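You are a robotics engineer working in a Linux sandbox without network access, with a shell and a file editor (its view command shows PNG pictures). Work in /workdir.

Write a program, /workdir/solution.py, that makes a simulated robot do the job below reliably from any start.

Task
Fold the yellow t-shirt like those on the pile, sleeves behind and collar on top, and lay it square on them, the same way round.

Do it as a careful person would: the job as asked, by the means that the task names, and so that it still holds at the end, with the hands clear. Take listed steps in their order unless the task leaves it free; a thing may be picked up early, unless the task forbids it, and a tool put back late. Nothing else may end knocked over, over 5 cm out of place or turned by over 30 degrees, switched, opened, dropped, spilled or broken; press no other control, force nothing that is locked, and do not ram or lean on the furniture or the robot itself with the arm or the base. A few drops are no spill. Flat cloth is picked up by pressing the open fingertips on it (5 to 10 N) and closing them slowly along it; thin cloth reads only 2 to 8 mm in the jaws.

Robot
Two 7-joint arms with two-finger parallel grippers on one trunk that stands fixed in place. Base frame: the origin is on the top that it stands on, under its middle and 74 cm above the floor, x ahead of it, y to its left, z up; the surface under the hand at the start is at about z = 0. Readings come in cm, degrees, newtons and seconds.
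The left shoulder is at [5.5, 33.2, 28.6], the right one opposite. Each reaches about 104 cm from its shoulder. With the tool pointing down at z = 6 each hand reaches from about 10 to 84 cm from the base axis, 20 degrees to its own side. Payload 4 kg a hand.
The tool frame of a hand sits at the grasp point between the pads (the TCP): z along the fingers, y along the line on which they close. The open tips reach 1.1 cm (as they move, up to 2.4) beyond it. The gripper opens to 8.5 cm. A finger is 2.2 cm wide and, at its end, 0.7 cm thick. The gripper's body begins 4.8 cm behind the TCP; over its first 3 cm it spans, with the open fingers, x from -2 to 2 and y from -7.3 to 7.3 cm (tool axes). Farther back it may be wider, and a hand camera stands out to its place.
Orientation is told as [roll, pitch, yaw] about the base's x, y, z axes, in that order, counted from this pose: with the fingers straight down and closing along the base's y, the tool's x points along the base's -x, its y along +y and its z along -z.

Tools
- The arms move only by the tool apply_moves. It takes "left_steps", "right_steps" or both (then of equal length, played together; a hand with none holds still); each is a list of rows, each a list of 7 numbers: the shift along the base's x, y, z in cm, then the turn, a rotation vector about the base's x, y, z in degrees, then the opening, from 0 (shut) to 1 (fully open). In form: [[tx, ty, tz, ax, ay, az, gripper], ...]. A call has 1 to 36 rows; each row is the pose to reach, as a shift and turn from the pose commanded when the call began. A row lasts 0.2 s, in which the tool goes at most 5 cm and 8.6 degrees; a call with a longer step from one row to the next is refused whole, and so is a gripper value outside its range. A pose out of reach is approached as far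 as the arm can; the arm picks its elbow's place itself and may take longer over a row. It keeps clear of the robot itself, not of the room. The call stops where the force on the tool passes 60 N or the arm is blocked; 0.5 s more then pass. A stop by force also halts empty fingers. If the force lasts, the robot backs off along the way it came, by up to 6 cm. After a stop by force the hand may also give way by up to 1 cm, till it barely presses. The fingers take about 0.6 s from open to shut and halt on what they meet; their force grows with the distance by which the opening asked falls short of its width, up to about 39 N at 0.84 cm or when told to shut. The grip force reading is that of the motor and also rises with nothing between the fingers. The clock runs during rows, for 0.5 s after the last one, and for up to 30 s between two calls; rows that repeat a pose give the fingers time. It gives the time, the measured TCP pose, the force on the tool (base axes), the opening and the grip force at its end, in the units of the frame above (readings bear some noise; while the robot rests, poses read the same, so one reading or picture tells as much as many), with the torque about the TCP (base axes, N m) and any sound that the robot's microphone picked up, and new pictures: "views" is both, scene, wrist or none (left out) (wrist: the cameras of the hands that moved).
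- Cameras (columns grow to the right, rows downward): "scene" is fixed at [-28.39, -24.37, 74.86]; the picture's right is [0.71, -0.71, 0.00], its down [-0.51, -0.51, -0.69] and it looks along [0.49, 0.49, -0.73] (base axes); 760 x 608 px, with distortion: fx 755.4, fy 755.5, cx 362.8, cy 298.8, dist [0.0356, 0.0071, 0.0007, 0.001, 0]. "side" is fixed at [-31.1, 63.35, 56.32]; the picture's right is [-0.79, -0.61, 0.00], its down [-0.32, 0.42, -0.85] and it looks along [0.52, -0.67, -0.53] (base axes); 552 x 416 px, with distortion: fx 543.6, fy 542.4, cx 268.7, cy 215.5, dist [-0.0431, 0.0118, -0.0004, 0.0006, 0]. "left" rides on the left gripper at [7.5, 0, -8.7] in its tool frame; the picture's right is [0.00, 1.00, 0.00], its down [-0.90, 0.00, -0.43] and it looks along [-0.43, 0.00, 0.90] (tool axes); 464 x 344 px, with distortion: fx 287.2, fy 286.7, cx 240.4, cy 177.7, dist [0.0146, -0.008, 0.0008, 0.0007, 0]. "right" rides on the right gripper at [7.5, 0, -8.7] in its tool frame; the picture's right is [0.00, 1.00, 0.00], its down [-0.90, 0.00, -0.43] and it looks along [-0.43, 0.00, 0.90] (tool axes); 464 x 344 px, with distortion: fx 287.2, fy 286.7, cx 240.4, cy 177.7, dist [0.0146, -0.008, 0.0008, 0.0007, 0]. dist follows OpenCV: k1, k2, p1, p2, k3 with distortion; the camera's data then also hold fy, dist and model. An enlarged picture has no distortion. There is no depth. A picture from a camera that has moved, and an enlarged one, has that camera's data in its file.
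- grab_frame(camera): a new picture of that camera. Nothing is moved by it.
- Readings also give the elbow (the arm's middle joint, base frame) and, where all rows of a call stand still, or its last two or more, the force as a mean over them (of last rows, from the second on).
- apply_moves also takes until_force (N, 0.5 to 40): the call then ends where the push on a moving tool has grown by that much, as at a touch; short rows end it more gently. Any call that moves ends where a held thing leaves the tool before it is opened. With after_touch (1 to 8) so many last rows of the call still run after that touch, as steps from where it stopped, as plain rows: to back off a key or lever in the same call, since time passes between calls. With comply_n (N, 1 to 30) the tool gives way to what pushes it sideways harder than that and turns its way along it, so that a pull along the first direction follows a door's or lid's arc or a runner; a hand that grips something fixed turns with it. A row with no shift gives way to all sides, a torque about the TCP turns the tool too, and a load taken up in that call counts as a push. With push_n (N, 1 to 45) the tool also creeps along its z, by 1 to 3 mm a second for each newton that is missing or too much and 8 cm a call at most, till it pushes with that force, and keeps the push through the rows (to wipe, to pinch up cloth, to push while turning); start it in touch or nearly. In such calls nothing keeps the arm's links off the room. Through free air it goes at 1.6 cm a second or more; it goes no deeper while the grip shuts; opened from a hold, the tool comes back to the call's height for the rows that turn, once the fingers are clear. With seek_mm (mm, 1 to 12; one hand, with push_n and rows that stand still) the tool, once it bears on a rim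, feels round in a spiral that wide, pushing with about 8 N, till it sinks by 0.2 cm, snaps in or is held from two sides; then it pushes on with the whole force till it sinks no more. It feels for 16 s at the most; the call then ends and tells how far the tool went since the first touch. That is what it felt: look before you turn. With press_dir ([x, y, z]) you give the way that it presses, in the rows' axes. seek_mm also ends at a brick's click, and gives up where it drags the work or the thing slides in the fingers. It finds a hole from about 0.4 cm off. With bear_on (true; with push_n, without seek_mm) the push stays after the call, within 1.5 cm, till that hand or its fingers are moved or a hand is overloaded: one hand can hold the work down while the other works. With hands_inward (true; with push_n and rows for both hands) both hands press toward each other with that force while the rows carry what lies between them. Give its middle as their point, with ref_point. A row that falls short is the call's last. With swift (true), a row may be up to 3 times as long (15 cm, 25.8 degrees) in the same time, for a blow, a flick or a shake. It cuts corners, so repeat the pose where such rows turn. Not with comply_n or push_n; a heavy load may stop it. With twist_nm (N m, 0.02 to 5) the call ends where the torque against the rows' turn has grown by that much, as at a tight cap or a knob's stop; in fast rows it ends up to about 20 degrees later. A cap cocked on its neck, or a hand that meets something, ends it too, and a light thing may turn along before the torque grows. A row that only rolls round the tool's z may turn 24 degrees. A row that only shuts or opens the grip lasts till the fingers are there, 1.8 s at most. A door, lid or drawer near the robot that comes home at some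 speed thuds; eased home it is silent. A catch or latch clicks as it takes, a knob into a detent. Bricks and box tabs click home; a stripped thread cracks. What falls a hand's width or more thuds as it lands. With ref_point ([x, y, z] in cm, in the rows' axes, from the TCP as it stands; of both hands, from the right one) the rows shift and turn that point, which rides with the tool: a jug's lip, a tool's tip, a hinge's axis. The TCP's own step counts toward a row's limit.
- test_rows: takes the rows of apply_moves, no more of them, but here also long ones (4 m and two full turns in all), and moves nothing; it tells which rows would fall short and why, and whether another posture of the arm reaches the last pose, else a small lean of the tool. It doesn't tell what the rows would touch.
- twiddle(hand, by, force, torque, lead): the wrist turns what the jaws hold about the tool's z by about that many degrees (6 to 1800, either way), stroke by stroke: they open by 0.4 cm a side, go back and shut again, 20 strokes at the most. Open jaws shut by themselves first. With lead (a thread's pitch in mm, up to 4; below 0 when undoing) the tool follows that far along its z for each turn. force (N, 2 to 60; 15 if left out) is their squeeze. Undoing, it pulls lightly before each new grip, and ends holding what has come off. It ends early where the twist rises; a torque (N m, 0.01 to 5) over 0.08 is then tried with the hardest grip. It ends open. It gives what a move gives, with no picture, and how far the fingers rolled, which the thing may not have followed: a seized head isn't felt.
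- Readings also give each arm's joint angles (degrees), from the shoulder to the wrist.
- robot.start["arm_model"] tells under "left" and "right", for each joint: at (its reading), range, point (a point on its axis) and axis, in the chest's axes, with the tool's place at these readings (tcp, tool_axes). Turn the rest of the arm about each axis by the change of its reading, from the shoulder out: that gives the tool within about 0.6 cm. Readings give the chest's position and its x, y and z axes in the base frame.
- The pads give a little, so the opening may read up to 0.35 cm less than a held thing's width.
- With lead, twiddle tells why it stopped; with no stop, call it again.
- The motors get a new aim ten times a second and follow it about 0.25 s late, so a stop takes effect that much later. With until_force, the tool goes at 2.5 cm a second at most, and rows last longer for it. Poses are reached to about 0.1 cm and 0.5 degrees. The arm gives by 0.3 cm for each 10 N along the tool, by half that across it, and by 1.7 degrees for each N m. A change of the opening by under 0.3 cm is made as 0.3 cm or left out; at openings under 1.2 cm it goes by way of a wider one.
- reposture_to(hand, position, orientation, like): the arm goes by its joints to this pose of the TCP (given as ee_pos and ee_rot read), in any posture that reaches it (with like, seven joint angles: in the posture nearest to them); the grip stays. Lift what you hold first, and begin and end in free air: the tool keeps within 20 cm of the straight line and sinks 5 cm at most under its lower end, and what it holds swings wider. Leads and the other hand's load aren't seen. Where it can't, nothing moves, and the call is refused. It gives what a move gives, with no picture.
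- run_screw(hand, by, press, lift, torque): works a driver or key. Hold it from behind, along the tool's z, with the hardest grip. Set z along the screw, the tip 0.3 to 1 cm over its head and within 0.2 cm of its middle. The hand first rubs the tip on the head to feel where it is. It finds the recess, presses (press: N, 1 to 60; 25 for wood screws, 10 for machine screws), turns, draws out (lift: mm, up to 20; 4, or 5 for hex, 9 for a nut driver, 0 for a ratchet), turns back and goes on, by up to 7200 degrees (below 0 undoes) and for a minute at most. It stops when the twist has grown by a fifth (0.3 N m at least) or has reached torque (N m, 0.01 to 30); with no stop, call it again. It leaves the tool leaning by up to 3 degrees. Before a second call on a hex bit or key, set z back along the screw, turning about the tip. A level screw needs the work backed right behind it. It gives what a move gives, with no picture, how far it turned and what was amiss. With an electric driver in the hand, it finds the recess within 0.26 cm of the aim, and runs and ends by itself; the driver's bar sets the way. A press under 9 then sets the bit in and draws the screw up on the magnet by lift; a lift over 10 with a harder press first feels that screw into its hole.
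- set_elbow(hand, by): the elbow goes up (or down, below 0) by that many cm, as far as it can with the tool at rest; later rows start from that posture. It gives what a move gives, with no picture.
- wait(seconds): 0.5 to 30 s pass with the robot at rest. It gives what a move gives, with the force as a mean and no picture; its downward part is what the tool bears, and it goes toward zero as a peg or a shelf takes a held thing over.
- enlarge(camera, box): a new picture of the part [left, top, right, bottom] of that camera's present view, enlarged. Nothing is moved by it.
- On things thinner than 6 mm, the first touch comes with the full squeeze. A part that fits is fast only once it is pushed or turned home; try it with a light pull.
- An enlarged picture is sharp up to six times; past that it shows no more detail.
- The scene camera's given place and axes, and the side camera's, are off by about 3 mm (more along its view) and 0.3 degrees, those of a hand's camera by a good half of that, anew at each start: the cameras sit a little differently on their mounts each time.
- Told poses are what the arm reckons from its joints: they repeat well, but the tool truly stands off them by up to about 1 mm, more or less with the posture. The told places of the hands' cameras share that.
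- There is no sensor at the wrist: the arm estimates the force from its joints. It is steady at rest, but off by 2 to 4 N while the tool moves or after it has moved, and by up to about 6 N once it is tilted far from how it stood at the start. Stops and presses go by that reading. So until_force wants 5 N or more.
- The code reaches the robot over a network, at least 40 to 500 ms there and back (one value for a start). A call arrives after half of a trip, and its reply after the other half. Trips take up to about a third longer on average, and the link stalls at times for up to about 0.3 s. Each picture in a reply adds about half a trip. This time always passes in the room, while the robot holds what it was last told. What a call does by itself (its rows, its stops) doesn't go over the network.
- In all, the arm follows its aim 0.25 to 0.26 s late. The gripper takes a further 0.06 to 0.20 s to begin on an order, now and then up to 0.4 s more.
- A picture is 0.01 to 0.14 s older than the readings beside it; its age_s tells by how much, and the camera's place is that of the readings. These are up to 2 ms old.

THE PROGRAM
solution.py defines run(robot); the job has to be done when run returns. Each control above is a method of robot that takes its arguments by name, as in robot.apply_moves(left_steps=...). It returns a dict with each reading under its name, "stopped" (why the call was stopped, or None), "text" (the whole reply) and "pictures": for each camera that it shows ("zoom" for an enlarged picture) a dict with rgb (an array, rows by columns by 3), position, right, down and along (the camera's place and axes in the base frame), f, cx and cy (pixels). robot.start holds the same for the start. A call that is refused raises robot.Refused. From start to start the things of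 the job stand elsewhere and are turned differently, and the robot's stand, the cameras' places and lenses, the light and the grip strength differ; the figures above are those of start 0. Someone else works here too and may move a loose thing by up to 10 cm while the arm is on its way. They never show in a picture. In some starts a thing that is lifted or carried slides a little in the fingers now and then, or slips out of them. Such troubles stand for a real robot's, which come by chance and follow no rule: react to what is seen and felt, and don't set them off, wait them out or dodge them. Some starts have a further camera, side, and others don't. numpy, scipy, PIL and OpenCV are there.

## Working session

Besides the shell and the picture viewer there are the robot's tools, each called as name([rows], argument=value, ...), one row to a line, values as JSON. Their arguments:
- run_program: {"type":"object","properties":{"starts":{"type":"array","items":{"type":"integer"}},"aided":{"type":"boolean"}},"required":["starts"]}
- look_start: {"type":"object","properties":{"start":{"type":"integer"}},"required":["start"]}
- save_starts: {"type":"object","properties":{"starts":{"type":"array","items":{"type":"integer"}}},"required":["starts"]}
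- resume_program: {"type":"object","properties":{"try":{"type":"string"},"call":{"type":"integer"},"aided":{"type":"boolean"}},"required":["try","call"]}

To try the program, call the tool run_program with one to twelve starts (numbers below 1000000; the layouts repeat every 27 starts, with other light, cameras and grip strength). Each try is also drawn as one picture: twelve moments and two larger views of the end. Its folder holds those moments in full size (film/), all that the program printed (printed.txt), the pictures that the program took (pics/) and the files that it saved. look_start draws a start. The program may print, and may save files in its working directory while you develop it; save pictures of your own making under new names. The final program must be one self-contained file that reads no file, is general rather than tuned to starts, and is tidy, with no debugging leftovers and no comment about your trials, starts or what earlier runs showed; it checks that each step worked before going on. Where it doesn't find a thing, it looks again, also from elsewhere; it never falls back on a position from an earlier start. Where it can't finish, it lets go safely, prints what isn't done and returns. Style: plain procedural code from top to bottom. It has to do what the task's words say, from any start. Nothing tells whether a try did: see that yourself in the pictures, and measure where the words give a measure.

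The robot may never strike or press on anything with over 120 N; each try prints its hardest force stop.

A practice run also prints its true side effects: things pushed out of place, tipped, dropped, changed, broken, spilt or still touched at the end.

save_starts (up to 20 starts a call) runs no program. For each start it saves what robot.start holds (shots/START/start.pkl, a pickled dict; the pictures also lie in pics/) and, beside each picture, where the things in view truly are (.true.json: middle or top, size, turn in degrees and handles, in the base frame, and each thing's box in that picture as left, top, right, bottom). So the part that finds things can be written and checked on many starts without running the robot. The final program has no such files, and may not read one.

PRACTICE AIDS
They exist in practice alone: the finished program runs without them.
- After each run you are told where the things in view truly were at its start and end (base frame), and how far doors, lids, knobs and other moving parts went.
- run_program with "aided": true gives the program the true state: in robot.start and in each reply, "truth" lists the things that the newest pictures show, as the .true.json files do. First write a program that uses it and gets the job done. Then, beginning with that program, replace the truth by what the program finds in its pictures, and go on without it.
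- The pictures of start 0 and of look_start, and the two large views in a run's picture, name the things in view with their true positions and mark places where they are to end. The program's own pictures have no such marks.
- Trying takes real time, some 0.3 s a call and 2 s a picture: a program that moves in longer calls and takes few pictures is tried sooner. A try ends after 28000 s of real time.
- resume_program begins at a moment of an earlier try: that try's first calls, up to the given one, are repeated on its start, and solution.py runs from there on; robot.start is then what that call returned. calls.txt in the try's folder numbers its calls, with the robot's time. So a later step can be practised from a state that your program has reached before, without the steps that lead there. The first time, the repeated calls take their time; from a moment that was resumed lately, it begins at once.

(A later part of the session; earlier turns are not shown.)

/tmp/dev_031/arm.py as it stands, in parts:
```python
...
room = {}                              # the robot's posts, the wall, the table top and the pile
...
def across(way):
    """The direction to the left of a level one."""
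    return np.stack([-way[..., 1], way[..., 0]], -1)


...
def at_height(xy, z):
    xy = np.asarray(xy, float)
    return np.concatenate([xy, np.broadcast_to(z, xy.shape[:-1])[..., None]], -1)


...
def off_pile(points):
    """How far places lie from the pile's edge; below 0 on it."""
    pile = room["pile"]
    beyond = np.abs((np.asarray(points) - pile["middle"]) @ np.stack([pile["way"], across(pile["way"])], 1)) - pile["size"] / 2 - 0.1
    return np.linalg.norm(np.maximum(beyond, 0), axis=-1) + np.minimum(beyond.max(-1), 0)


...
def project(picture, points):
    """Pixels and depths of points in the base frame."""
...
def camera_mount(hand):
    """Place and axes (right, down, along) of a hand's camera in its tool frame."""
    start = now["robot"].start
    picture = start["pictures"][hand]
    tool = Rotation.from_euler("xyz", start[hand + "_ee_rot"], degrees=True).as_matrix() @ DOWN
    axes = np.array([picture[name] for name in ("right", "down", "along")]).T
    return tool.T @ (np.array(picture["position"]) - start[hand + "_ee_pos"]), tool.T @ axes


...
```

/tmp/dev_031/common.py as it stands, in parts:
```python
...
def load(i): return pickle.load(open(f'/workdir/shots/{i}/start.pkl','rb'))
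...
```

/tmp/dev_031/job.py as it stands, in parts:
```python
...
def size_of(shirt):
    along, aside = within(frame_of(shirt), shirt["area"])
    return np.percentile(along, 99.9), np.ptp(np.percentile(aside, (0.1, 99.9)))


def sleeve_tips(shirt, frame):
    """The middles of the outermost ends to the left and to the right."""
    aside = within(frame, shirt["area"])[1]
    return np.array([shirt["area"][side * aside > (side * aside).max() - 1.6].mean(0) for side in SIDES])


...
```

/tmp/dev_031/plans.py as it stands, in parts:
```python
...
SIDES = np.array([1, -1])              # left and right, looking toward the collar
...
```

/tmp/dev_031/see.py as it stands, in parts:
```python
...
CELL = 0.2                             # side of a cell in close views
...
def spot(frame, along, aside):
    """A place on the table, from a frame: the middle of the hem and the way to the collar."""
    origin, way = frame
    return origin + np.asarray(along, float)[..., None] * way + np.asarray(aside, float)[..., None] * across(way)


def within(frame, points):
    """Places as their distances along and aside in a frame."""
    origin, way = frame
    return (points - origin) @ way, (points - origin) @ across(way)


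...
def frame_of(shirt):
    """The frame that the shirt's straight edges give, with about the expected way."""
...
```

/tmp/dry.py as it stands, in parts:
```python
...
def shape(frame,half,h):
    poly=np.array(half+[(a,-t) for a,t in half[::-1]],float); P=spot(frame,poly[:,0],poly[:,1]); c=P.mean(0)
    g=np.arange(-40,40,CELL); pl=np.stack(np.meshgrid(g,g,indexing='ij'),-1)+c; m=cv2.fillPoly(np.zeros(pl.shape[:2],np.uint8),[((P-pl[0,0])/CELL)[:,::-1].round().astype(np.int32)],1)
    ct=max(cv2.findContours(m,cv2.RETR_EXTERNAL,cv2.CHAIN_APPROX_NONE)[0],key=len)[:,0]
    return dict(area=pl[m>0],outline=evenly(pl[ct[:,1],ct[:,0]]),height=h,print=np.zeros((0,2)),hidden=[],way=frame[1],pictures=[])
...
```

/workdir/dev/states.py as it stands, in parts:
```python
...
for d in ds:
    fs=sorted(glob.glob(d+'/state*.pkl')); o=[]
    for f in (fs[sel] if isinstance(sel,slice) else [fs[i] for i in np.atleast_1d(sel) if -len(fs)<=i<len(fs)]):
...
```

View /workdir/dev/v.png

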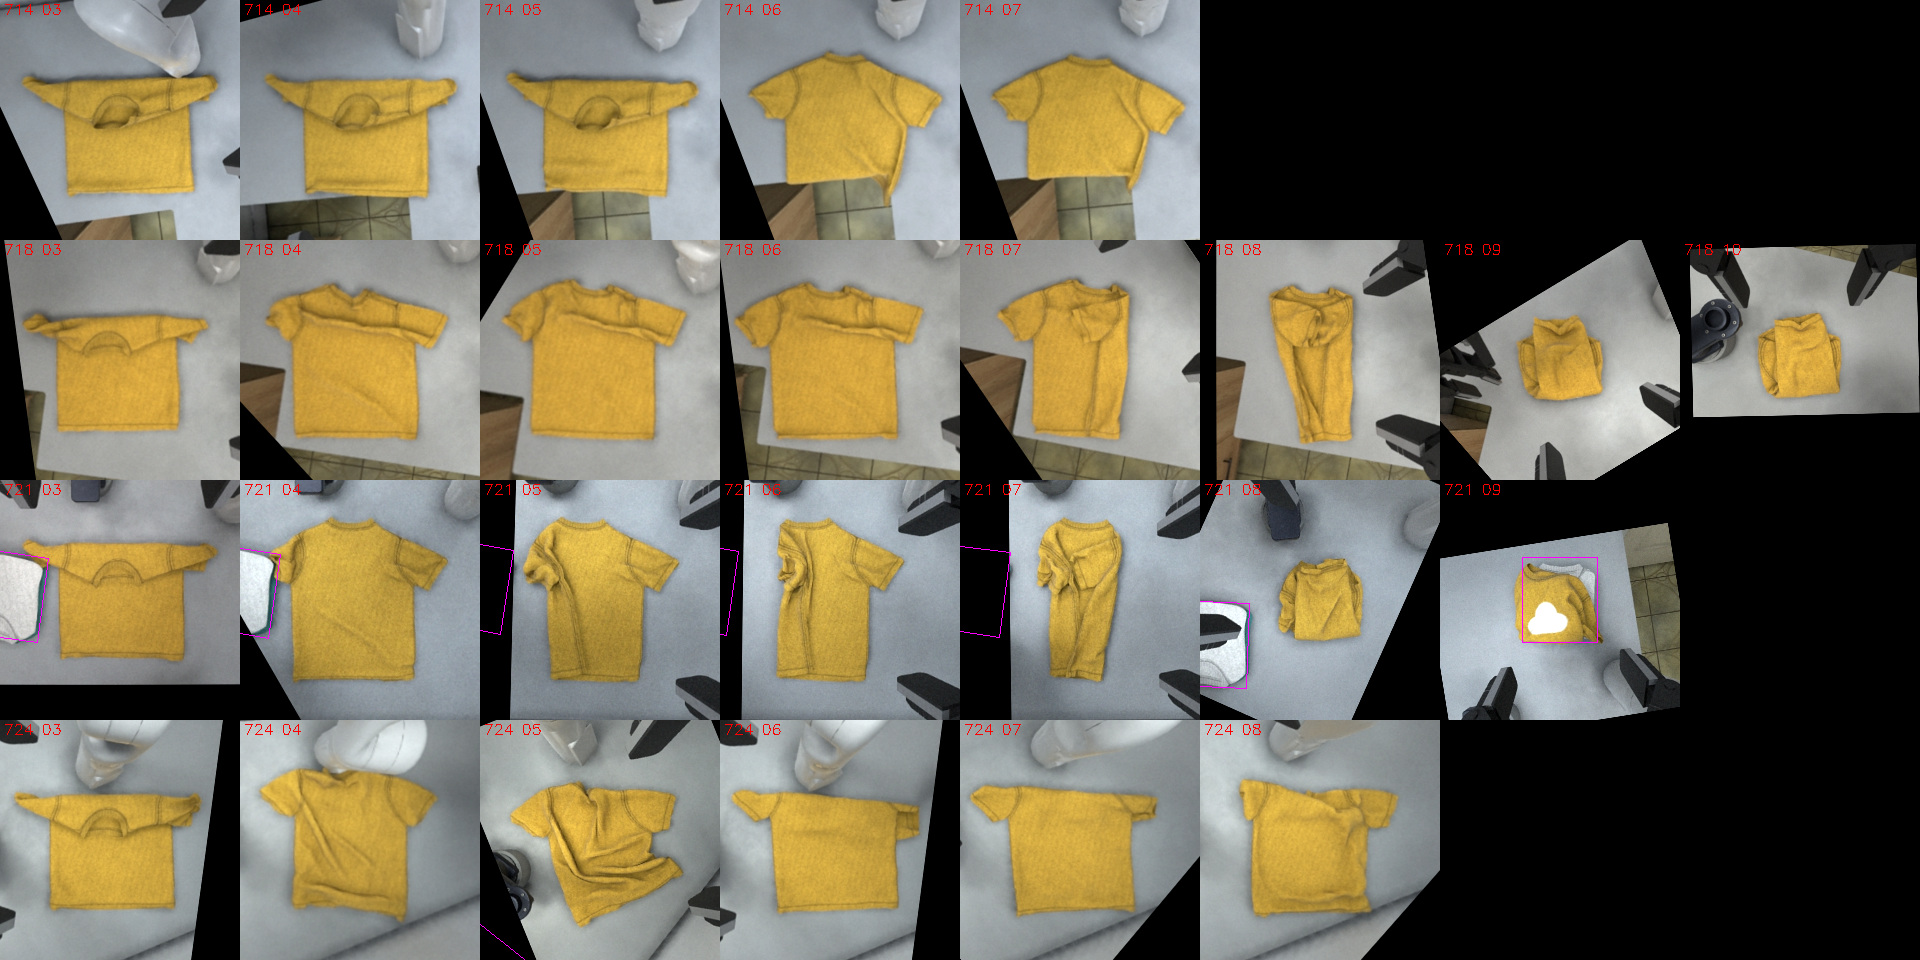

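```bash
cd /workdir && python dev/states.py 031 '7:14' 40 380 1 718 && python - <<'E'
import cv2,numpy as np
v=cv2.imread('/workdir/dev/v.png'); w=380
t=[v[:,k*w:(k+1)*w] for k in range(v.shape[1]//w)]+[np.zeros((w,w,3),np.uint8)]
cv2.imwrite('/workdir/dev/v.png',np.vstack([np.hstack(t[:4]),np.hstack(t[4:8])]))
E
grep -n -E '=== |plan |carried|NO WAY|test|moved|stack|SHORT|RESULT' runs/031_start714/log.txt | sed -n '/=== lay/,$p' | cut -c1-220; echo; sed -n '/=== half/,$p' runs/031_start718/log.txt | grep -v hop | cut -c1-200 | head -70
```

```text
129:[1194s t=220.6] === lay 0.74 
130:[1194s t=220.6] plan 7.4 {'left': ([-25.2, 38.4, 0.1], [-0.05, 0.17, -0.98], 0), 'right': ([-21.8, 15.5, 0.1], [0.15, 0.09, -0.98], 0)} 
134:[1215s t=235.7] test every row is in reach 
135:[1216s t=235.7] moved? 0.0 0.0 203.72000000000003 
152:[1349s t=248.6] carried True 11 11 
179:[1832s t=310.2] === spread [ 5.3 -1.8] 2 
180:[1833s t=310.2] plan 10.3 {'left': ([-33.7, 33.1, 0.1], [0.0, 0.0, -1.0], 30), 'right': ([-18.9, 14.2, 0.1], [0.32, -0.12, -0.94], 30)} 
186:[1969s t=330.2] test every row is in reach 
187:[1970s t=330.2] moved? 0.0 0.04000000000000001 240.72000000000006 
204:[2041s t=338.7] carried True 3 3 
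213:[2054s t=349.7] === spread [-0.1 -2.2] 3 
214:[2056s t=349.7] plan 35.0 {'left': ([-36.8, 29.3, 0.1], [0.0, 0.0, -1.0], 0), 'right': ([-26.1, 13.9, 0.1], [0.0, 0.0, -1.0], 0)} 
217:[2070s t=360.8] test every row is in reach 
218:[2071s t=360.8] moved? 0.0 0.08000000000000002 244.40000000000003 
231:[2161s t=371.9] carried False 0 10 
248:[2198s t=402.5] === spread [-1.3 -2. ] 2 
249:[2199s t=402.5] plan 15.1 {'left': ([-39.1, 29.1, 0.1], [0.0, 0.0, -1.0], 0), 'right': ([-24.3, 9.2, 0.1], [0.0, 0.0, -1.0], 0)} 
261:[2234s t=432.3] test every row is in reach 
262:[2235s t=432.3] moved? 0.0 0.0 244.64000000000004 
279:[2345s t=445.5] carried True 10 10 
296:[2385s t=475.6] === spread [-1.1 -1.9] 2 
297:[2386s t=475.6] plan 13.6 {'left': ([-39.9, 28.0, 0.1], [0.0, 0.0, -1.0], 0), 'right': ([-26.6, 9.1, 0.1], [0.0, 0.0, -1.0], 0)} 
309:[2420s t=505.2] test every row is in reach 
310:[2421s t=505.2] moved? 0.0 0.04000000000000001 244.84000000000006 
323:[2476s t=511.8] carried False 0 10 

[2035s t=532.8] === half [36.3 18.9] [11.9 12.1 12.8 13.8 14.8 15.4 16.7 17.4 18.  18.8 19.2] 
[2035s t=532.8] plan 15.5 {'left': ([-43.7, 10.9, 0.1], [0.15, -0.09, -0.98], 0), 'right': ([-35.9, 6.1, 0.1], [-0.17, 0.05, -0.98], 15)} 
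[2071s t=563.1] test every row is in reach 
[2072s t=563.1] moved? 0.0 0.04000000000000001 262.80000000000007 
[2080s t=565.0] move True 
     left [-44.15, 11.11, 2.69] [0.1, -10.1, -31.2] F [3.9, -1.0, 3.9] open 3.2 [150, 56, -21, 76, 29, 61, 32]
     right [-35.56, 6.08, 2.76] [-0.1, -10.0, 163.9] F [-0.2, -0.8, 8.1] open 3.15 [143, 48, 15, 90, -28, 36, -128]
     own [[-40.8, 9.0, 0.9], [-42.5, 11.0, 1.5], [-23.7, 33.0, 2.7], [-27.2, 34.4, 0.8]] neck [-22.8, 37.7, 0.2] open 0.46 top 3.3
[2094s t=566.1] move True 
     left [-44.11, 11.13, 2.75] [0.1, -10.1, -31.7] F [4.0, -0.3, 4.0] open 0.33 [150, 56, -21, 76, 29, 61, 32]
     right [-35.52, 6.22, 2.89] [-0.4, -10.2, 163.8] F [0.3, 0.8, 7.0] open 0.35 [143, 48, 15, 91, -28, 36, -128]
     own [[-40.9, 8.2, 1.1], [-42.8, 10.4, 1.7], [-24.5, 32.4, 2.7], [-28.1, 33.8, 0.8]] neck [-23.7, 37.3, 0.2] open 0.45 top 3.3
[2148s t=570.3] move True 
     left [-29.21, 38.03, 4.16] [24.1, -9.0, -33.3] F [3.4, 0.3, 1.9] open 0.33 [155, 50, -33, 103, 11, 54, 21]
     right [-20.38, 32.1, 3.87] [-43.6, -9.1, 167.5] F [-0.3, -1.0, 0.8] open 0.33 [143, 60, 35, 93, -14, -2, -135]
     own [[-25.4, 35.3, 3.4], [-27.7, 37.8, 3.2], [-24.5, 32.9, 1.5], [-28.1, 33.8, 0.4]] neck [-23.8, 37.3, 0.2] open 0.24 top 4.8
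[2173s t=572.7] move True 
     left [-27.37, 40.97, 12.56] [24.0, -8.8, -33.3] F [2.1, -0.6, -0.9] open 3.12 [154, 40, -39, 104, 6, 61, 18]
     right [-18.55, 35.09, 12.51] [-43.5, -9.1, 167.5] F [0.5, -0.5, 1.1] open 3.12 [139, 51, 35, 89, -12, 8, -130]
     own [[-21.1, 42.8, 1.4], [-24.8, 44.0, 1.2], [-23.3, 34.1, 1.6], [-27.0, 34.9, 0.5]] neck [-22.9, 38.8, 0.2] open 0.27 top 4.7
[2173s t=572.7] carried True 6 6 
[2189s t=580.7] look right 0.9 
[2190s t=582.1] move True 
     right [-25.26, 16.57, 24.0] [0.1, 37.5, -90.0] F [-0.9, 0.4, -0.1] open 8.53 [150, 26, 20, 100, 32, 31, -68]
[2192s t=583.6] move True 
     right [-25.26, 16.56, 23.99] [0.1, 37.5, -90.0] F [-0.8, 0.3, -0.1] open 3.15 [150, 26, 20, 100, 32, 31, -68]
[2192s t=583.6] shirt 1 [-25.1  34.2] 311 hidden 0 slant 0.48 
[2192s t=583.6] stack [19.  19.2] 
[2193s t=583.6] reach 1000.0 
[2201s t=583.6] slide plan 17.0 8.1 [-25.  34.   0.] [-15.  14. 180.] 4.8 
[2201s t=583.6] plan 2.1 {'left': ([-25.1, 34.2, 1.0], [0.09, 0.15, -0.98], 150)} 
[2215s t=597.2] test left hand would fall short: row 11 (row 11: the arm would meet the robot's body; short by 1.5 cm and 126.0 degrees; another posture of the arm reaches the last pose) 
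[2215s t=597.2] plan 17.5 {'left': ([-25.1, 34.2, 1.0], [0.15, 0.09, -0.98], 120)} 
[2219s t=599.4] test left hand would fall short: row 11 (row 11: the arm would meet the robot's body; short by 1.7 cm and 148.0 degrees; another posture of the arm reaches the last pose) 
[2219s t=599.4] plan 32.7 {'left': ([-25.1, 34.2, 1.0], [0.09, 0.15, -0.98], 150)} 
[2232s t=610.4] test every row is in reach 
[2233s t=611.8] move True 
     left [-25.16, 33.86, 8.36] [0.1, -10.0, 59.9] F [2.6, 1.1, -0.1] open 6.8 [149, 31, -33, 124, 14, 36, -70]
[2259s t=615.0] move False STOP stopped in row 7 (left hand): the force on the tool changed by as much as was asked; the commanded pose now lies on the 
     left [-25.22, 33.84, 2.84] [0.2, -10.0, 59.8] F [4.0, 0.2, 2.8] open 6.85 [154, 38, -27, 126, 18, 26, -73]
     own [[-21.2, 42.8, 1.4], [-25.0, 43.9, 1.1], [-23.3, 34.2, 1.1], [-27.0, 34.9, 0.2]] neck [-22.9, 38.8, 0.2] open 0.27 top 4.2
[2345s t=620.7] move True 
     left [-15.25, 13.87, 2.8] [-0.3, 10.0, -119.8] F [1.1, 0.8, 3.2] open 6.88 [154, 36, 26, 128, -33, 33, -161]
     own [[-19.7, 5.7, 1.5], [-16.1, 4.6, 0.9], [-17.1, 13.9, 1.0], [-13.5, 13.2, 0.3]] neck [-17.8, 9.6, 0.2] open 0.27 top 4.2
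[2357s t=622.7] move True 
     left [-15.1, 13.91, 12.44] [-0.4, 10.1, -119.6] F [3.9, 0.3, -0.1] open 3.15 [162, 23, 36, 124, -20, 50, -173]
     own [[-19.8, 5.8, 1.5], [-16.1, 4.6, 0.6], [-17.1, 14.1, 1.3], [-13.5, 13.2, 0.4]] neck [-17.8, 9.6, 0.2] open 0.27 top 4.4
[2363s t=629.5] look right 0.2 
[2364s t=630.7] move True 
     right [-20.37, 5.61, 23.13] [0.0, 25.5, -119.9] F [0.4, -1.2, 1.0] open 8.53 [148, 22, 10, 100, 26, 56, -92]
[2367s t=632.2] move True 
     right [-20.37, 5.61, 23.13] [0.0, 25.5, -119.9] F [0.4, -1.2, 0.9] open 3.12 [148, 22, 10, 100, 26, 56, -92]
[2367s t=632.2] shirt 1 [-15.1  14.3] 315 hidden 0 slant 0.21 
[2367s t=632.2] reach 9.2 
[2375s t=639.6] look right 0.7 
[2377s t=641.0] move True 
     right [14.96, -2.57, 32.51] [0.3, 25.5, -180.0] F [0.1, 0.1, -1.8] open 8.53 [104, 1, 6, 108, 26, 76, -105]
[2379s t=642.5] move True 
     right [14.96, -2.57, 32.5] [0.3, 25.5, -180.0] F [0.1, 0.1, -1.8] open 3.2 [104, 1, 6, 108, 26, 76, -105]
[2379s t=642.5] pile [26.1 -2.8] 56.0 [19.8 18. ] 4.03 ([25.9, -2.5, 3.0], 54.0) 
[2379s t=642.5] === transfer [18.8 19.1] 
[2379s t=642.5] plan 9.2 {'right': ([-5.8, 18.2, 0.3], [-0.16, 0.08, -0.98], 0), 'left': ([-17.5, 24.2, 0.3], [0.16, -0.08, -0.98], 0)} 
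[2390s t=652.1] test every row is in reach 
[2391s t=652.1] moved? 0.0 0.04000000000000001 258.16 
[2399s t=653.9] move True 
     right [-5.45, 17.96, 2.8] [0.1, -9.9, 153.9] F [-1.9, -0.7, 2.5] open 4.33 [95, 46, -5, 97, -9, 32, -116]
     left [-17.86, 24.28, 2.96] [-0.6, -9.9, -26.1] F [3.7, -0.9, 10.2] open 4.33 [155, 34, -17, 135, 39, 26, -1]
     own [[-19.9, 5.9, 1.4], [-16.1, 4.6, 0.7], [-17.1, 14.1, 1.3], [-13.5, 13.2, 0.4]] neck [-17.7, 9.6, 0.2] open 0.28 top 4.3
[2433s t=655.8] move True 
     right [-5.5, 18.05, 2.97] [-0.1, -10.1, 154.0] F [-1.4, -2.4, 5.4] open 0.55 [95, 45, -5, 97, -9, 32, -116]
```

View /workdir/dev/v.png

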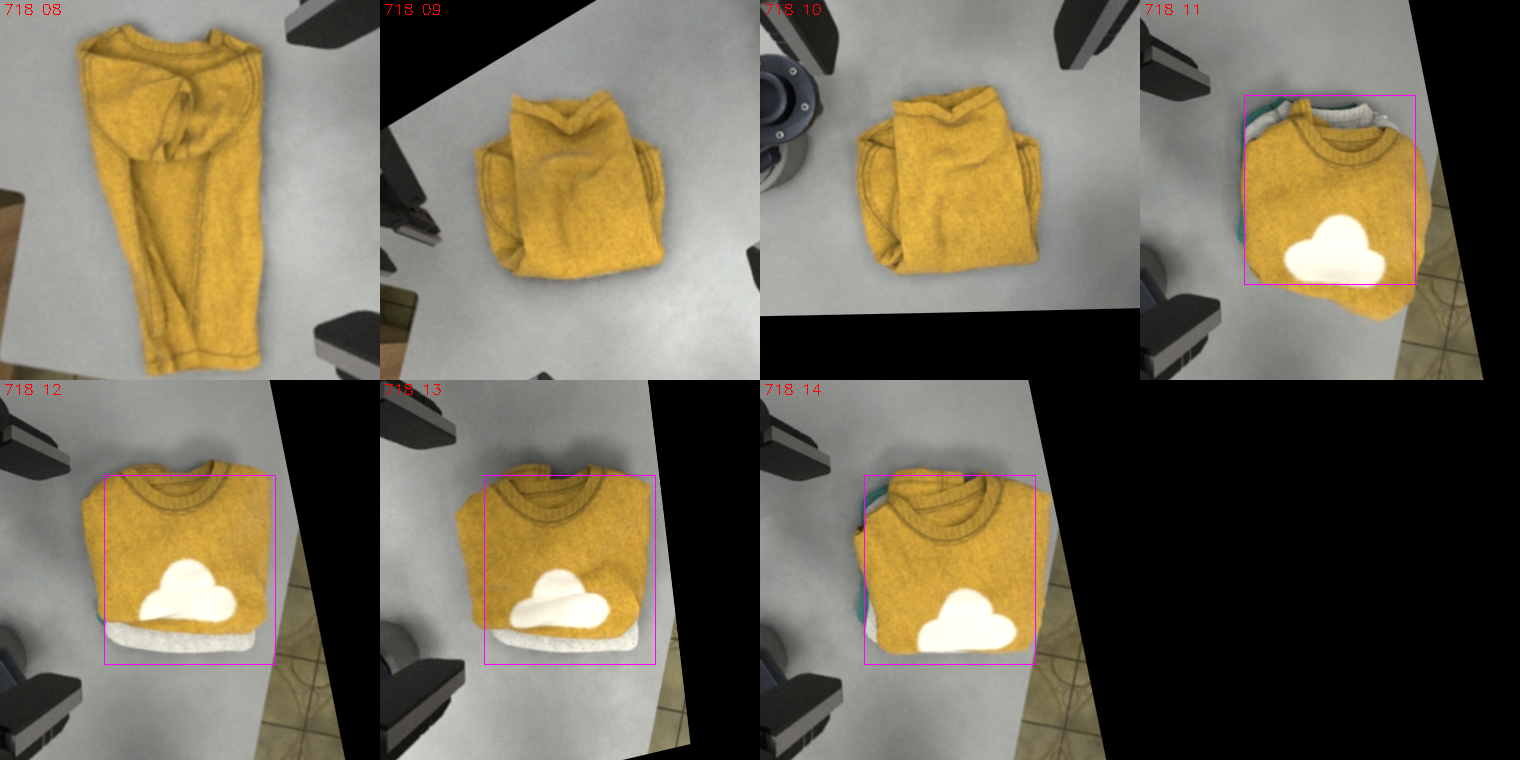

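```bash
cd /workdir && cat > /tmp/t13.py <<'E'
import sys,glob,re,ast
import numpy as np
for r in sys.argv[1:]:
  for d in sorted(glob.glob(f'/workdir/runs/{r}_start*'),key=lambda d:int(d.split('start')[-1])%27):
    t=open(d+'/log.txt').read()
    for part in t.split('=== half')[1:2]:
        head=part.split('\n')[0].split(']')[0]; st=re.search(r'stack (.*)',part); res=re.search(r'RESULT(.*)',part); part=part.split('carried')[0]
        own=[(np.array(ast.literal_eval(a)),np.array(ast.literal_eval(b))) for a,b in re.findall(r'own (\[\[.*?\]\]) neck (\[.*?\])',part)]
        if len(own)<4: continue
        h0,n0=own[0][0][:2,:2].mean(0),own[0][1][:2]; way=(n0-h0)/np.linalg.norm(n0-h0)
        f=lambda o:((o[0][:2,:2]-n0)@way).round(1)
        mv=re.findall(r'     (left|right) (\[.*?\]) (\[.*?\]) F (\[.*?\]) open (\S+)',part)[-4:-2]
        from scipy.spatial.transform import Rotation as R
        info=[]
        for h,p,ro,F,o in mv:
            z=R.from_euler('xyz',ast.literal_eval(ro),degrees=True).apply([0,0,-1]); p=np.array(ast.literal_eval(p))+2.35*z
            info.append('%s at %.1f z%.1f lean %3.0f Fz%s o%s'%(h[0],(p[:2]-n0)@way,p[2],np.degrees(np.arcsin(z[:2]@way)),ast.literal_eval(F)[2],o))
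        print(d[-3:],'%2d'%(int(d.split('start')[-1])%27),head,'L %.1f'%np.linalg.norm(n0-h0),'held',f(own[-2]),'end',f(own[-1]),'neck %.1f'%((own[-1][1][:2]-n0)@way),'|',' '.join(info),'|',st and st[1],re.sub(r'\s+',' ',res[1]) if res else '')
E
python /tmp/t13.py 027 030 031 | cut -c1-230
```

```text
648  0  [37.8 17.8 L 36.3 held [-5.5 -4.8] end [ 0.9 -1.4] neck 0.5 | l at -5.6 z1.9 lean  22 Fz4.2 o0.2 r at -5.7 z2.2 lean  36 Fz-1.1 o0.28 | [18.8 17.8]   [ 0.1 -0.1 0.4 0.6] 2 [20.4 19.6] 
649  1  [36.7 16.9 L 35.7 held [-1.8 -4.9] end [1.5 0.6] neck 0.5 | l at -5.0 z1.9 lean  22 Fz2.9 o0.28 r at -4.4 z2.1 lean  35 Fz3.4 o0.36 | [18.  16.9]   [ 1. -1.4 0.1 0.8] -3 [19.5 19.4] 
651  3  [37.9 17.1 L 36.8 held [-3.9 -4.2] end [1.9 0.5] neck 0.5 | l at -5.6 z2.0 lean  13 Fz1.5 o0.32 r at -5.4 z2.1 lean  30 Fz1.3 o0.32 | [19.5 17. ]  
657  9  [37.  17.2 L 35.8 held [-3.6 -5.5] end [-4.2 -1.4] neck -1.1 | l at -4.9 z1.9 lean  18 Fz1.5 o0.36 r at -5.0 z1.7 lean  -1 Fz0.2 o0.24 | [19.7 17.9]   [ 0.1 -0.8 -0.9 0.6] -4 [19.2 18. ] 
660 12  [35.8 19.2 L 32.3 held [-2.5 -1.7] end [4.5 1. ] neck 1.7 | r at -1.5 z1.7 lean  -2 Fz0.7 o0.27 l at -1.2 z2.2 lean  35 Fz1.4 o0.31 | [18.3 19.2]   [-0.1 -0.6 1. -0.3] 3 [19.2 18.9] 
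662 14  [37.7 16.7 L 36.5 held [-6.3 -4.4] end [ 0.3 -0.7] neck -0.5 | l at -5.4 z2.0 lean  21 Fz0.6 o0.4 r at -5.5 z2.1 lean  30 Fz-1.4 o0.32 | [18.4 16.8]   [ 0.6 -1.2 -1.1 0.9] -3 [19.3 18.4] 
663 15  [37.7 17.8 L 35.5 held [-3.5 -4.2] end [-2.  -2.6] neck -0.3 | l at -5.0 z1.8 lean  19 Fz2.4 o0.28 r at -5.5 z1.8 lean   6 Fz1.8 o0.28 | [19.1 18.3]   [ 0.4 -0.3 2.1 0.1] 2 [20.2 21. ] 
665 17  [37.6 17.1 L 36.8 held [-5.1 -4.4] end [ 0.2 -2.2] neck 0.3 | l at -5.8 z1.9 lean  12 Fz2.3 o0.16 r at -5.8 z2.1 lean  35 Fz0.5 o0.2 | [19.2 17.7]   [ 0.7 -0.5 1.7 0.2] 4 [20.3 20. ] 
668 20  [37.7 18.3 L 36.0 held [-6. -5.] end [-3.3 -2.8] neck -0.9 | l at -5.4 z1.9 lean  19 Fz0.7 o0.2 r at -5.7 z1.9 lean  -7 Fz1.3 o0.32 | [20.2 18.5]   [-0.3 0.9 1.4 0.1] 3 [21. 19.8] 
669 21  [37.5 17.5 L 36.7 held [-5.2 -5.8] end [-0.8 -2.4] neck 0.1 | l at -6.2 z1.9 lean  23 Fz0.6 o0.27 r at -5.9 z2.1 lean  35 Fz0.0 o0.33 | [19.2 17.3]   [ 0.6 -0.6 0.8 1.3] -2 [20.1 20.8] 
672 24  [37.5 16.4 L 35.8 held [-4.1 -3.1] end [-0.6 -2.2] neck 0.0 | l at -5.1 z2.1 lean  23 Fz2.5 o0.23 r at -5.1 z2.0 lean  30 Fz2.5 o0.2 | [19.5 16.9]   [ 0.6 -0.9 -0.4 0.3] 0 [20. 18.5] 
677  2  [37.3 16.8 L 35.5 held [-2.4 -0.7] end [1.4 1. ] neck -0.6 | l at -3.7 z2.0 lean  24 Fz3.3 o0.41 r at -3.8 z2.1 lean   4 Fz0.3 o0.19 | [18.3 16.6]   [-0.1 -1. -0.6 -0.4] -1 [18.7 17.6] out 0.7 
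678  3  [38. 17. L 36.2 held [-5.6 -2. ] end [ 0.7 -1.9] neck -1.4 | l at -4.4 z1.9 lean  12 Fz-0.7 o0.28 r at -4.3 z2.1 lean  36 Fz3.4 o0.32 | [19.2 17.4]   [-0.7 -0.2 0.9 1.2] -1 [19.4 20.7] out 0.8 
681  6  [36.7 14.6 L 32.5 held [-0.7 -0.1] end [2.2 2. ] neck 1.2 | l at -2.3 z2.0 lean  24 Fz1.1 o0.28 r at -1.6 z2.1 lean  10 Fz0.6 o0.24 | [17.8 14.8]   [-0.5 0.2 -1.6 -1.4] 0 [20.4 15.6] out 0.6 
682  7  [37.6 16.1 L 35.8 held [-3.8 -4.4] end [1.9 0.6] neck 0.1 | r at -4.2 z2.2 lean  20 Fz-1.2 o0.28 l at -3.9 z2.3 lean  37 Fz1.5 o0.31 | [18.7 15.8]   [-1.4 0.6 -1.6 0.7] -6 [18.4 17.2] out 0.4 
684  9  [36.9 16.2 L 34.2 held [-1.6 -0.7] end [1.1 1.2] neck -0.2 | l at -2.6 z2.0 lean  19 Fz-1.4 o0.36 r at -2.3 z2.0 lean  -7 Fz2.1 o0.32 | [18.1 16.4]   [-0.3 -0.6 0.1 -1.2] 2 [19.3 17.5] out 0.4 
692 17  [37.9 16.5 L 36.4 held [-4.5 -4.2] end [-1.3 -2.4] neck -0.8 | l at -5.0 z1.9 lean  12 Fz-0.4 o0.28 r at -5.1 z2.2 lean  35 Fz1.5 o0.28 | [18.8 16.6]   [ 0.1 0.4 -0.7 -0.3] 2 [20.4 17. ] out 0.4 
693 18  [37.1 15.4 L 35.2 held [-1.6 -4.1] end [2.3 3.1] neck 1.1 | l at -3.5 z2.2 lean  43 Fz4.4 o0.35 r at -3.7 z2.1 lean  23 Fz2.2 o0.32 | [18.4 15.6]   [-1.4 0.3 -1.4 -0.5] -2 [19.1 16.6] out 0.4 
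695 20  [38.3 15.4 L 36.5 held [-4.3 -4.4] end [-3.  -2.2] neck -1.4 | l at -4.8 z2.2 lean  30 Fz0.5 o0.2 r at -5.1 z2.2 lean   5 Fz0.3 o0.24 | [19.2 15.6]   [-0.8 0.9 -0.9 -0.9] 1 [20.6 16. ] out 0.4 
696 21  [37.6 16.  L 36.1 held [-4.6 -4. ] end [1.5 0.6] neck 0.8 | l at -4.7 z2.0 lean  24 Fz0.0 o0.44 r at -4.6 z2.3 lean  35 Fz1.9 o0.33 | [18.5 16.4]   [-0.1 0. -1.1 0.6] -5 [19.7 17.1] out 0.3 
701 26  [37.4 16.4 L 36.5 held [-2.8 -4.8] end [-1.9 -0.9] neck -1.0 | l at -4.5 z1.9 lean  24 Fz0.8 o0.15 r at -4.4 z2.0 lean  -5 Fz1.4 o0.36 | [18.7 17.1]   [-0.1 0.1 0.2 0.2] -2 [19.7 18.9] out 0.7 
702  0  [37.6 17.1 L 35.9 held [-6.3 -3.2] end [1.9 0.6] neck 0.5 | l at -4.4 z2.1 lean  24 Fz1.5 o0.21 r at -4.1 z2.3 lean  40 Fz2.3 o0.28 | [19.  17.4]   [-0.6 0. -0. 0.3] -1 [19.7 18.9] out 0.5 
703  1  [38.3 15.4 L 36.5 held [-4.5 -4.1] end [-2.4 -3.9] neck -0.8 | l at -5.2 z1.9 lean  11 Fz0.6 o0.28 r at -5.3 z2.2 lean  36 Fz1.5 o0.28 | [19.  15.4]   [-0. 0.8 -1.2 0. ] 2 [21.2 17. ] out 0.4 
707  5  [37.9 15.1 L 36.7 held [-4.8 -5.6] end [2.1 1.5] neck 0.6 | r at -4.9 z2.1 lean  18 Fz0.2 o0.24 l at -4.8 z2.2 lean  38 Fz1.7 o0.28 | [18.9 14.9]   [-0.6 -0.1 0. -0.8] 1 [19.3 17.6] out 1.1 
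710  8  [38.1 16.6 L 36.6 held [-5.7 -5. ] end [-0.4 -0.1] neck -0.3 | l at -4.8 z2.0 lean  12 Fz1.7 o0.35 r at -5.3 z2.2 lean  36 Fz4.3 o0.35 | [18.3 16.7]   [-0.5 0.3 -0.2 -1.1] 2 [19.9 16.7] out 0.4 
712 10  [38.  18.9 L 35.8 held [-2.  -3.4] end [-2.1 -2.7] neck -1.7 | r at -4.9 z2.2 lean  31 Fz-0.2 o0.29 l at -4.8 z2.2 lean  38 Fz0.2 o0.29 | [18.9 18.5]   [-0.7 0.9 -0.2 0.6] -1 [20.6 19.2] out 0.9 
717 15  [37.6 17.  L 36.0 held [-3.2 -3. ] end [-2.8 -3. ] neck -0.5 | l at -4.7 z2.0 lean  24 Fz1.7 o0.26 r at -4.7 z2.0 lean   6 Fz1.9 o0.26 | [19.  17.2]   [ 0.6 0.1 -0.6 -0.8] 0 [21.1 17.1] out 0.3 
718 16  [36.3 18.9 L 33.5 held [-3.4 -2.7] end [5.2 4.1] neck 0.9 | l at -2.4 z2.0 lean  24 Fz1.9 o0.33 r at -1.9 z2.2 lean  37 Fz0.8 o0.33 | [19.  19.2]   [-1.4 3. -0. 0.9] -4 [20.5 19.7] out 1.8 
721 19  [36.9 18.9 L 35.6 held [-2.3 -2.7] end [ 0.3 -0.4] neck -0.3 | r at -3.9 z2.1 lean  17 Fz-0.8 o0.24 l at -4.4 z2.2 lean  36 Fz0.1 o0.28 | [18.7 19.4]   [-2.3 0.1 1.5 0.4] 0 [18.2 20.2] out 1.3 
725 23  [37.8 15.9 L 36.8 held [-4.5 -5.2] end [2.4 1.4] neck 1.0 | r at -4.9 z2.2 lean  39 Fz-0.3 o0.37 l at -4.4 z2.3 lean  38 Fz2.2 o0.28 | [18.  15.6]   [-1. 0. 0.2 -0.9] 2 [19.2 17.2] out 0.4 
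727 25  [37.3 16.2 L 35.9 held [-3.8 -4.9] end [1.9 1.2] neck 0.2 | r at -4.3 z2.1 lean  19 Fz-0.7 o0.24 l at -4.4 z2.2 lean  36 Fz2.9 o0.27 | [18.5 16.1]   [-0.5 -0.3 -0.9 -0.4] 1 [19.3 17.5] out 0.4 
```

```bash
cd /workdir && cat > /tmp/t14.py <<'E'
import sys,glob,re,ast
import numpy as np
from scipy.spatial.transform import Rotation as R
rows=[]
for r in sys.argv[1:]:
  for d in sorted(glob.glob(f'/workdir/runs/{r}_start*'),key=lambda d:int(d.split('start')[-1])%27):
    t=open(d+'/log.txt').read()
    for n,part in enumerate(t.split('=== side')[1:]):
        head=part.split('\n')[0]; re_=re.search(r'reached \[([^\]]*)\]',part,re.S)
        if not re_ or not head.strip().endswith('2'): continue
        W=np.array(re.search(r'\[(.*)\]',head)[1].split(),float); Rr=np.array(re_[1].split(),float)
        pl=re.findall(r'\] plan (\S+) (.*)',part.split('carried')[0])[-1]; hs=re.findall(r"'(left|right)'",pl[1])
        mv=re.findall(r'     (left|right) (\[.*?\]) (\[.*?\]) F (\[.*?\]) open (\S+)',part.split('carried')[0])[-8:]
        if len(mv)<8: continue
        for k,h in enumerate(hs):
            m=[[np.array(ast.literal_eval(x)) for x in a[1:4]] for a in mv if a[0]==h]
            T=[R.from_euler('xyz',a[1],degrees=True).as_matrix()@np.diag([-1,1,-1]) for a in m]
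            way=(m[2][0]+2.35*T[2][:,2]-m[1][0]-2.35*T[1][:,2])[:2]; way/=np.linalg.norm(way)
            lean=np.degrees(np.arcsin(T[2][:2,2]@way)); lean0=np.degrees(np.arcsin(T[1][:2,2]@way)); yz=abs(T[2][2,1])
            got=np.median(Rr[10:]) if k==0 else np.median(Rr[:3])
            rows.append((k,lean0,lean,yz,got-W[k],n,int(d[-3:])))
rows=np.array(rows)
for k in (0,1):
    a=rows[rows[:,0]==k]; a=a[np.argsort(a[:,2])]
    print(k); 
    for x in a: print('  %d lean0 %3.0f lean %3.0f yz %.2f err %4.1f n%d'%(x[6],x[1],x[2],x[3],x[4],x[5]), end=' |')
    print()
    for lo,hi in ((-90,-20),(-20,-6),(-6,6),(6,20),(20,90)):
        b=a[(a[:,2]>=lo)&(a[:,2]<hi)&(a[:,4]<2.5)]
        if len(b): print(lo,hi,len(b),b[:,4].mean().round(2),b[:,4].std().round(2))
E
python /tmp/t14.py 027 030 031 | grep -v '|'
```

```text
0
-90 -20 3 -0.62 0.13
-20 -6 9 -0.86 1.04
-6 6 34 -0.84 0.74
6 20 13 -0.9 0.77
20 90 2 -0.78 0.28
1
-90 -20 1 0.5 0.0
-20 -6 10 0.23 1.19
-6 6 31 0.38 0.59
6 20 16 -0.14 0.57
20 90 4 -0.38 0.6
```

```bash
cd /workdir && cat /tmp/st.py; cat /tmp/c1.py; cat > /tmp/t15.py <<'E'
import sys,glob,re,pickle; sys.path.insert(0,'/workdir/dev')
from job import *
import arm
o=[]
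for r in sys.argv[1:]:
  for d in sorted(glob.glob(f'/workdir/runs/{r}_start*'),key=lambda d:int(d.split('start')[-1])%27):
    best=None
    for f in sorted(glob.glob(d+'/state*.pkl')):
        tag,sh,rm,Y,more=pickle.load(open(f,'rb')); room.update(rm)
        if len(sh['area'])*CELL**2>1050 and size_of(sh)[0]>33 and size_of(sh)[1]>37.5: best=sh
    if best is None: continue
    sh=best; fr=frame_of(sh); tips=sleeve_tips(sh,fr); al,asd=within(fr,sh['area'])
    print(d[-3:],int(d.split('start')[-1])%27,'span',asd.max().round(1),asd.min().round(1),'along',within(fr,tips)[0].round(1),'pile',[off_pile(sh['area'][(al>20)&(s*asd>15)]).min().round(1) for s in SIDES],'hem',[off_pile(sh['area'][(al<20)&(s*asd>10)]).min().round(1) for s in SIDES])
    a=fr[1]; b=across(a); c=spot(fr,20,0); S=56; px=250; p=rm['pile']
    g=np.linspace(S/2,-S/2,px); pl=c+g[:,None,None]*a+g[None,:,None]*b
    uv=project(sh['pictures'][0],at_height(pl,0.4))[0].astype(np.float32); v=cv2.remap(sh['pictures'][0]['rgb'],uv,None,cv2.INTER_LINEAR).astype(float)
    v=np.clip(v*(215/max(1,np.percentile(v.max(2),95))),0,255).astype(np.uint8); cv2.putText(v,d[-3:]+' L%d'%(int(d[-3:])%27),(3,14),0,0.5,(255,0,0),1); o.append(v)
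per=7
while len(o)%per: o.append(0*o[0])
cv2.imwrite('/workdir/dev/v.png',np.vstack([np.hstack(o[k:k+per]) for k in range(0,len(o),per)])[...,::-1])
E
python /tmp/t15.py 030 031 2>&1 | sed 's/np.float64//g'
```

```text
import sys,glob,pickle,re,os,time; sys.path.insert(0,'/workdir/dev'); os.chdir('/tmp')
from job import *; from fake import Fake
def state(run,s,k):
    now.clear(); now['missed']=[]; room.clear()
    rb=Fake(s if os.path.exists(f'/workdir/shots/{s}') else s%27); now['robot']=rb; now['reply']=rb.start; read_arms(rb.start)
    tag,sh,rm,Y,more=pickle.load(open(sorted(glob.glob(f'/workdir/runs/{run}_start{s}/state*.pkl'))[k],'rb')); room.update(rm)
    f=f'/workdir/frames/reach{s}.pkl'
    if not os.path.exists(f): chart_reach(); pickle.dump([now[h]['reach'] for h in HANDS],open(f,'wb'))
    now['left']['reach'],now['right']['reach']=pickle.load(open(f,'rb'))
    return sh
from rooms import *
import time
for s in map(int,sys.argv[1:]):
    setup(s); t=time.time(); f=f'/tmp/reach{BASE[s%27]}.pkl'
    if not os.path.exists(f): chart_reach(); pickle.dump((now['left']['reach'],now['right']['reach']),open(f,'wb'))
    now['left']['reach'],now['right']['reach']=pickle.load(open(f,'rb')); t1=time.time()
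    try: fr=choose_frame()
    except Trouble: fr=None
    D=sorted(now['dbg'],key=lambda x:x[1]); P,G,sq=now['guess']
    print(s,'t %.0f'%(time.time()-t1),'tried',len(D),'ok',sum(d[1]<NEVER for d in D),[(d[0].tolist(),round(d[1]),round(float(sq(d[0]))),[i for i,e in enumerate(now['dbg']) if e is d][0]) for d in D[:3]],fr and [round(easiest(g)[0]) for g in usual_steps(fr[1],D[0][0][3])],flush=True)
    if fr: pickle.dump(fr,open(f'/workdir/frames/fr{s%27}.pkl','wb'))
677 2 span 22.5 -21.8 along [26.8 28.2] pile [(32.9), (-0.2)] hem [(27.4), (3.4)]
678 3 span 22.6 -21.6 along [27.6 28.4] pile [(55.0), (20.4)] hem [(49.8), (25.4)]
681 6 span 22.9 -21.9 along [28.8 27.8] pile [(29.1), (3.8)] hem [(23.5), (-0.4)]
682 7 span 22.7 -21.2 along [27.9 29.9] pile [(4.8), (38.3)] hem [(8.6), (33.2)]
684 9 span 21.3 -21.1 along [28.7 28.6] pile [(31.6), (-1.2)] hem [(26.3), (1.9)]
692 17 span 22.1 -21.4 along [26.9 27.3] pile [(57.3), (21.5)] hem [(52.3), (28.3)]
693 18 span 22.6 -21.7 along [28.  28.8] pile [(30.7), (52.0)] hem [(15.5), (33.2)]
695 20 span 22.2 -21.9 along [27.1 27.5] pile [(30.5), (2.6)] hem [(22.9), (-0.4)]
696 21 span 22.8 -20.7 along [27.7 28.9] pile [(54.1), (19.2)] hem [(49.2), (25.2)]
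701 26 span 22.6 -21.6 along [27.1 28.5] pile [(30.5), (-1.3)] hem [(23.8), (-0.3)]
702 0 span 21.7 -21.8 along [27.  28.6] pile [(60.8), (24.1)] hem [(56.2), (31.9)]
703 1 span 23.1 -21.9 along [28.3 28.2] pile [(53.6), (17.5)] hem [(48.7), (24.5)]
707 5 span 22.7 -21.8 along [27.6 27.9] pile [(3.2), (35.7)] hem [(5.4), (29.8)]
710 8 span 23.0 -21.0 along [28.5 28. ] pile [(64.9), (29.1)] hem [(59.7), (35.5)]
712 10 span 22.4 -21.7 along [28.8 29. ] pile [(1.4), (31.0)] hem [(1.6), (26.0)]
717 15 span 22.8 -21.8 along [27.9 27.9] pile [(31.2), (2.5)] hem [(25.9), (1.6)]
718 16 span 22.8 -21.0 along [27.8 28.5] pile [(69.0), (33.1)] hem [(64.5), (40.3)]
721 19 span 18.5 -22.0 along [27.9 26.9] pile [(-0.7), (31.5)] hem [(3.8), (27.8)]
725 23 span 19.0 -21.6 along [26.7 28.2] pile [(26.9), (38.2)] hem [(6.5), (20.3)]
727 25 span 22.9 -21.7 along [27.9 28.4] pile [(5.2), (33.8)] hem [(3.1), (27.6)]
```

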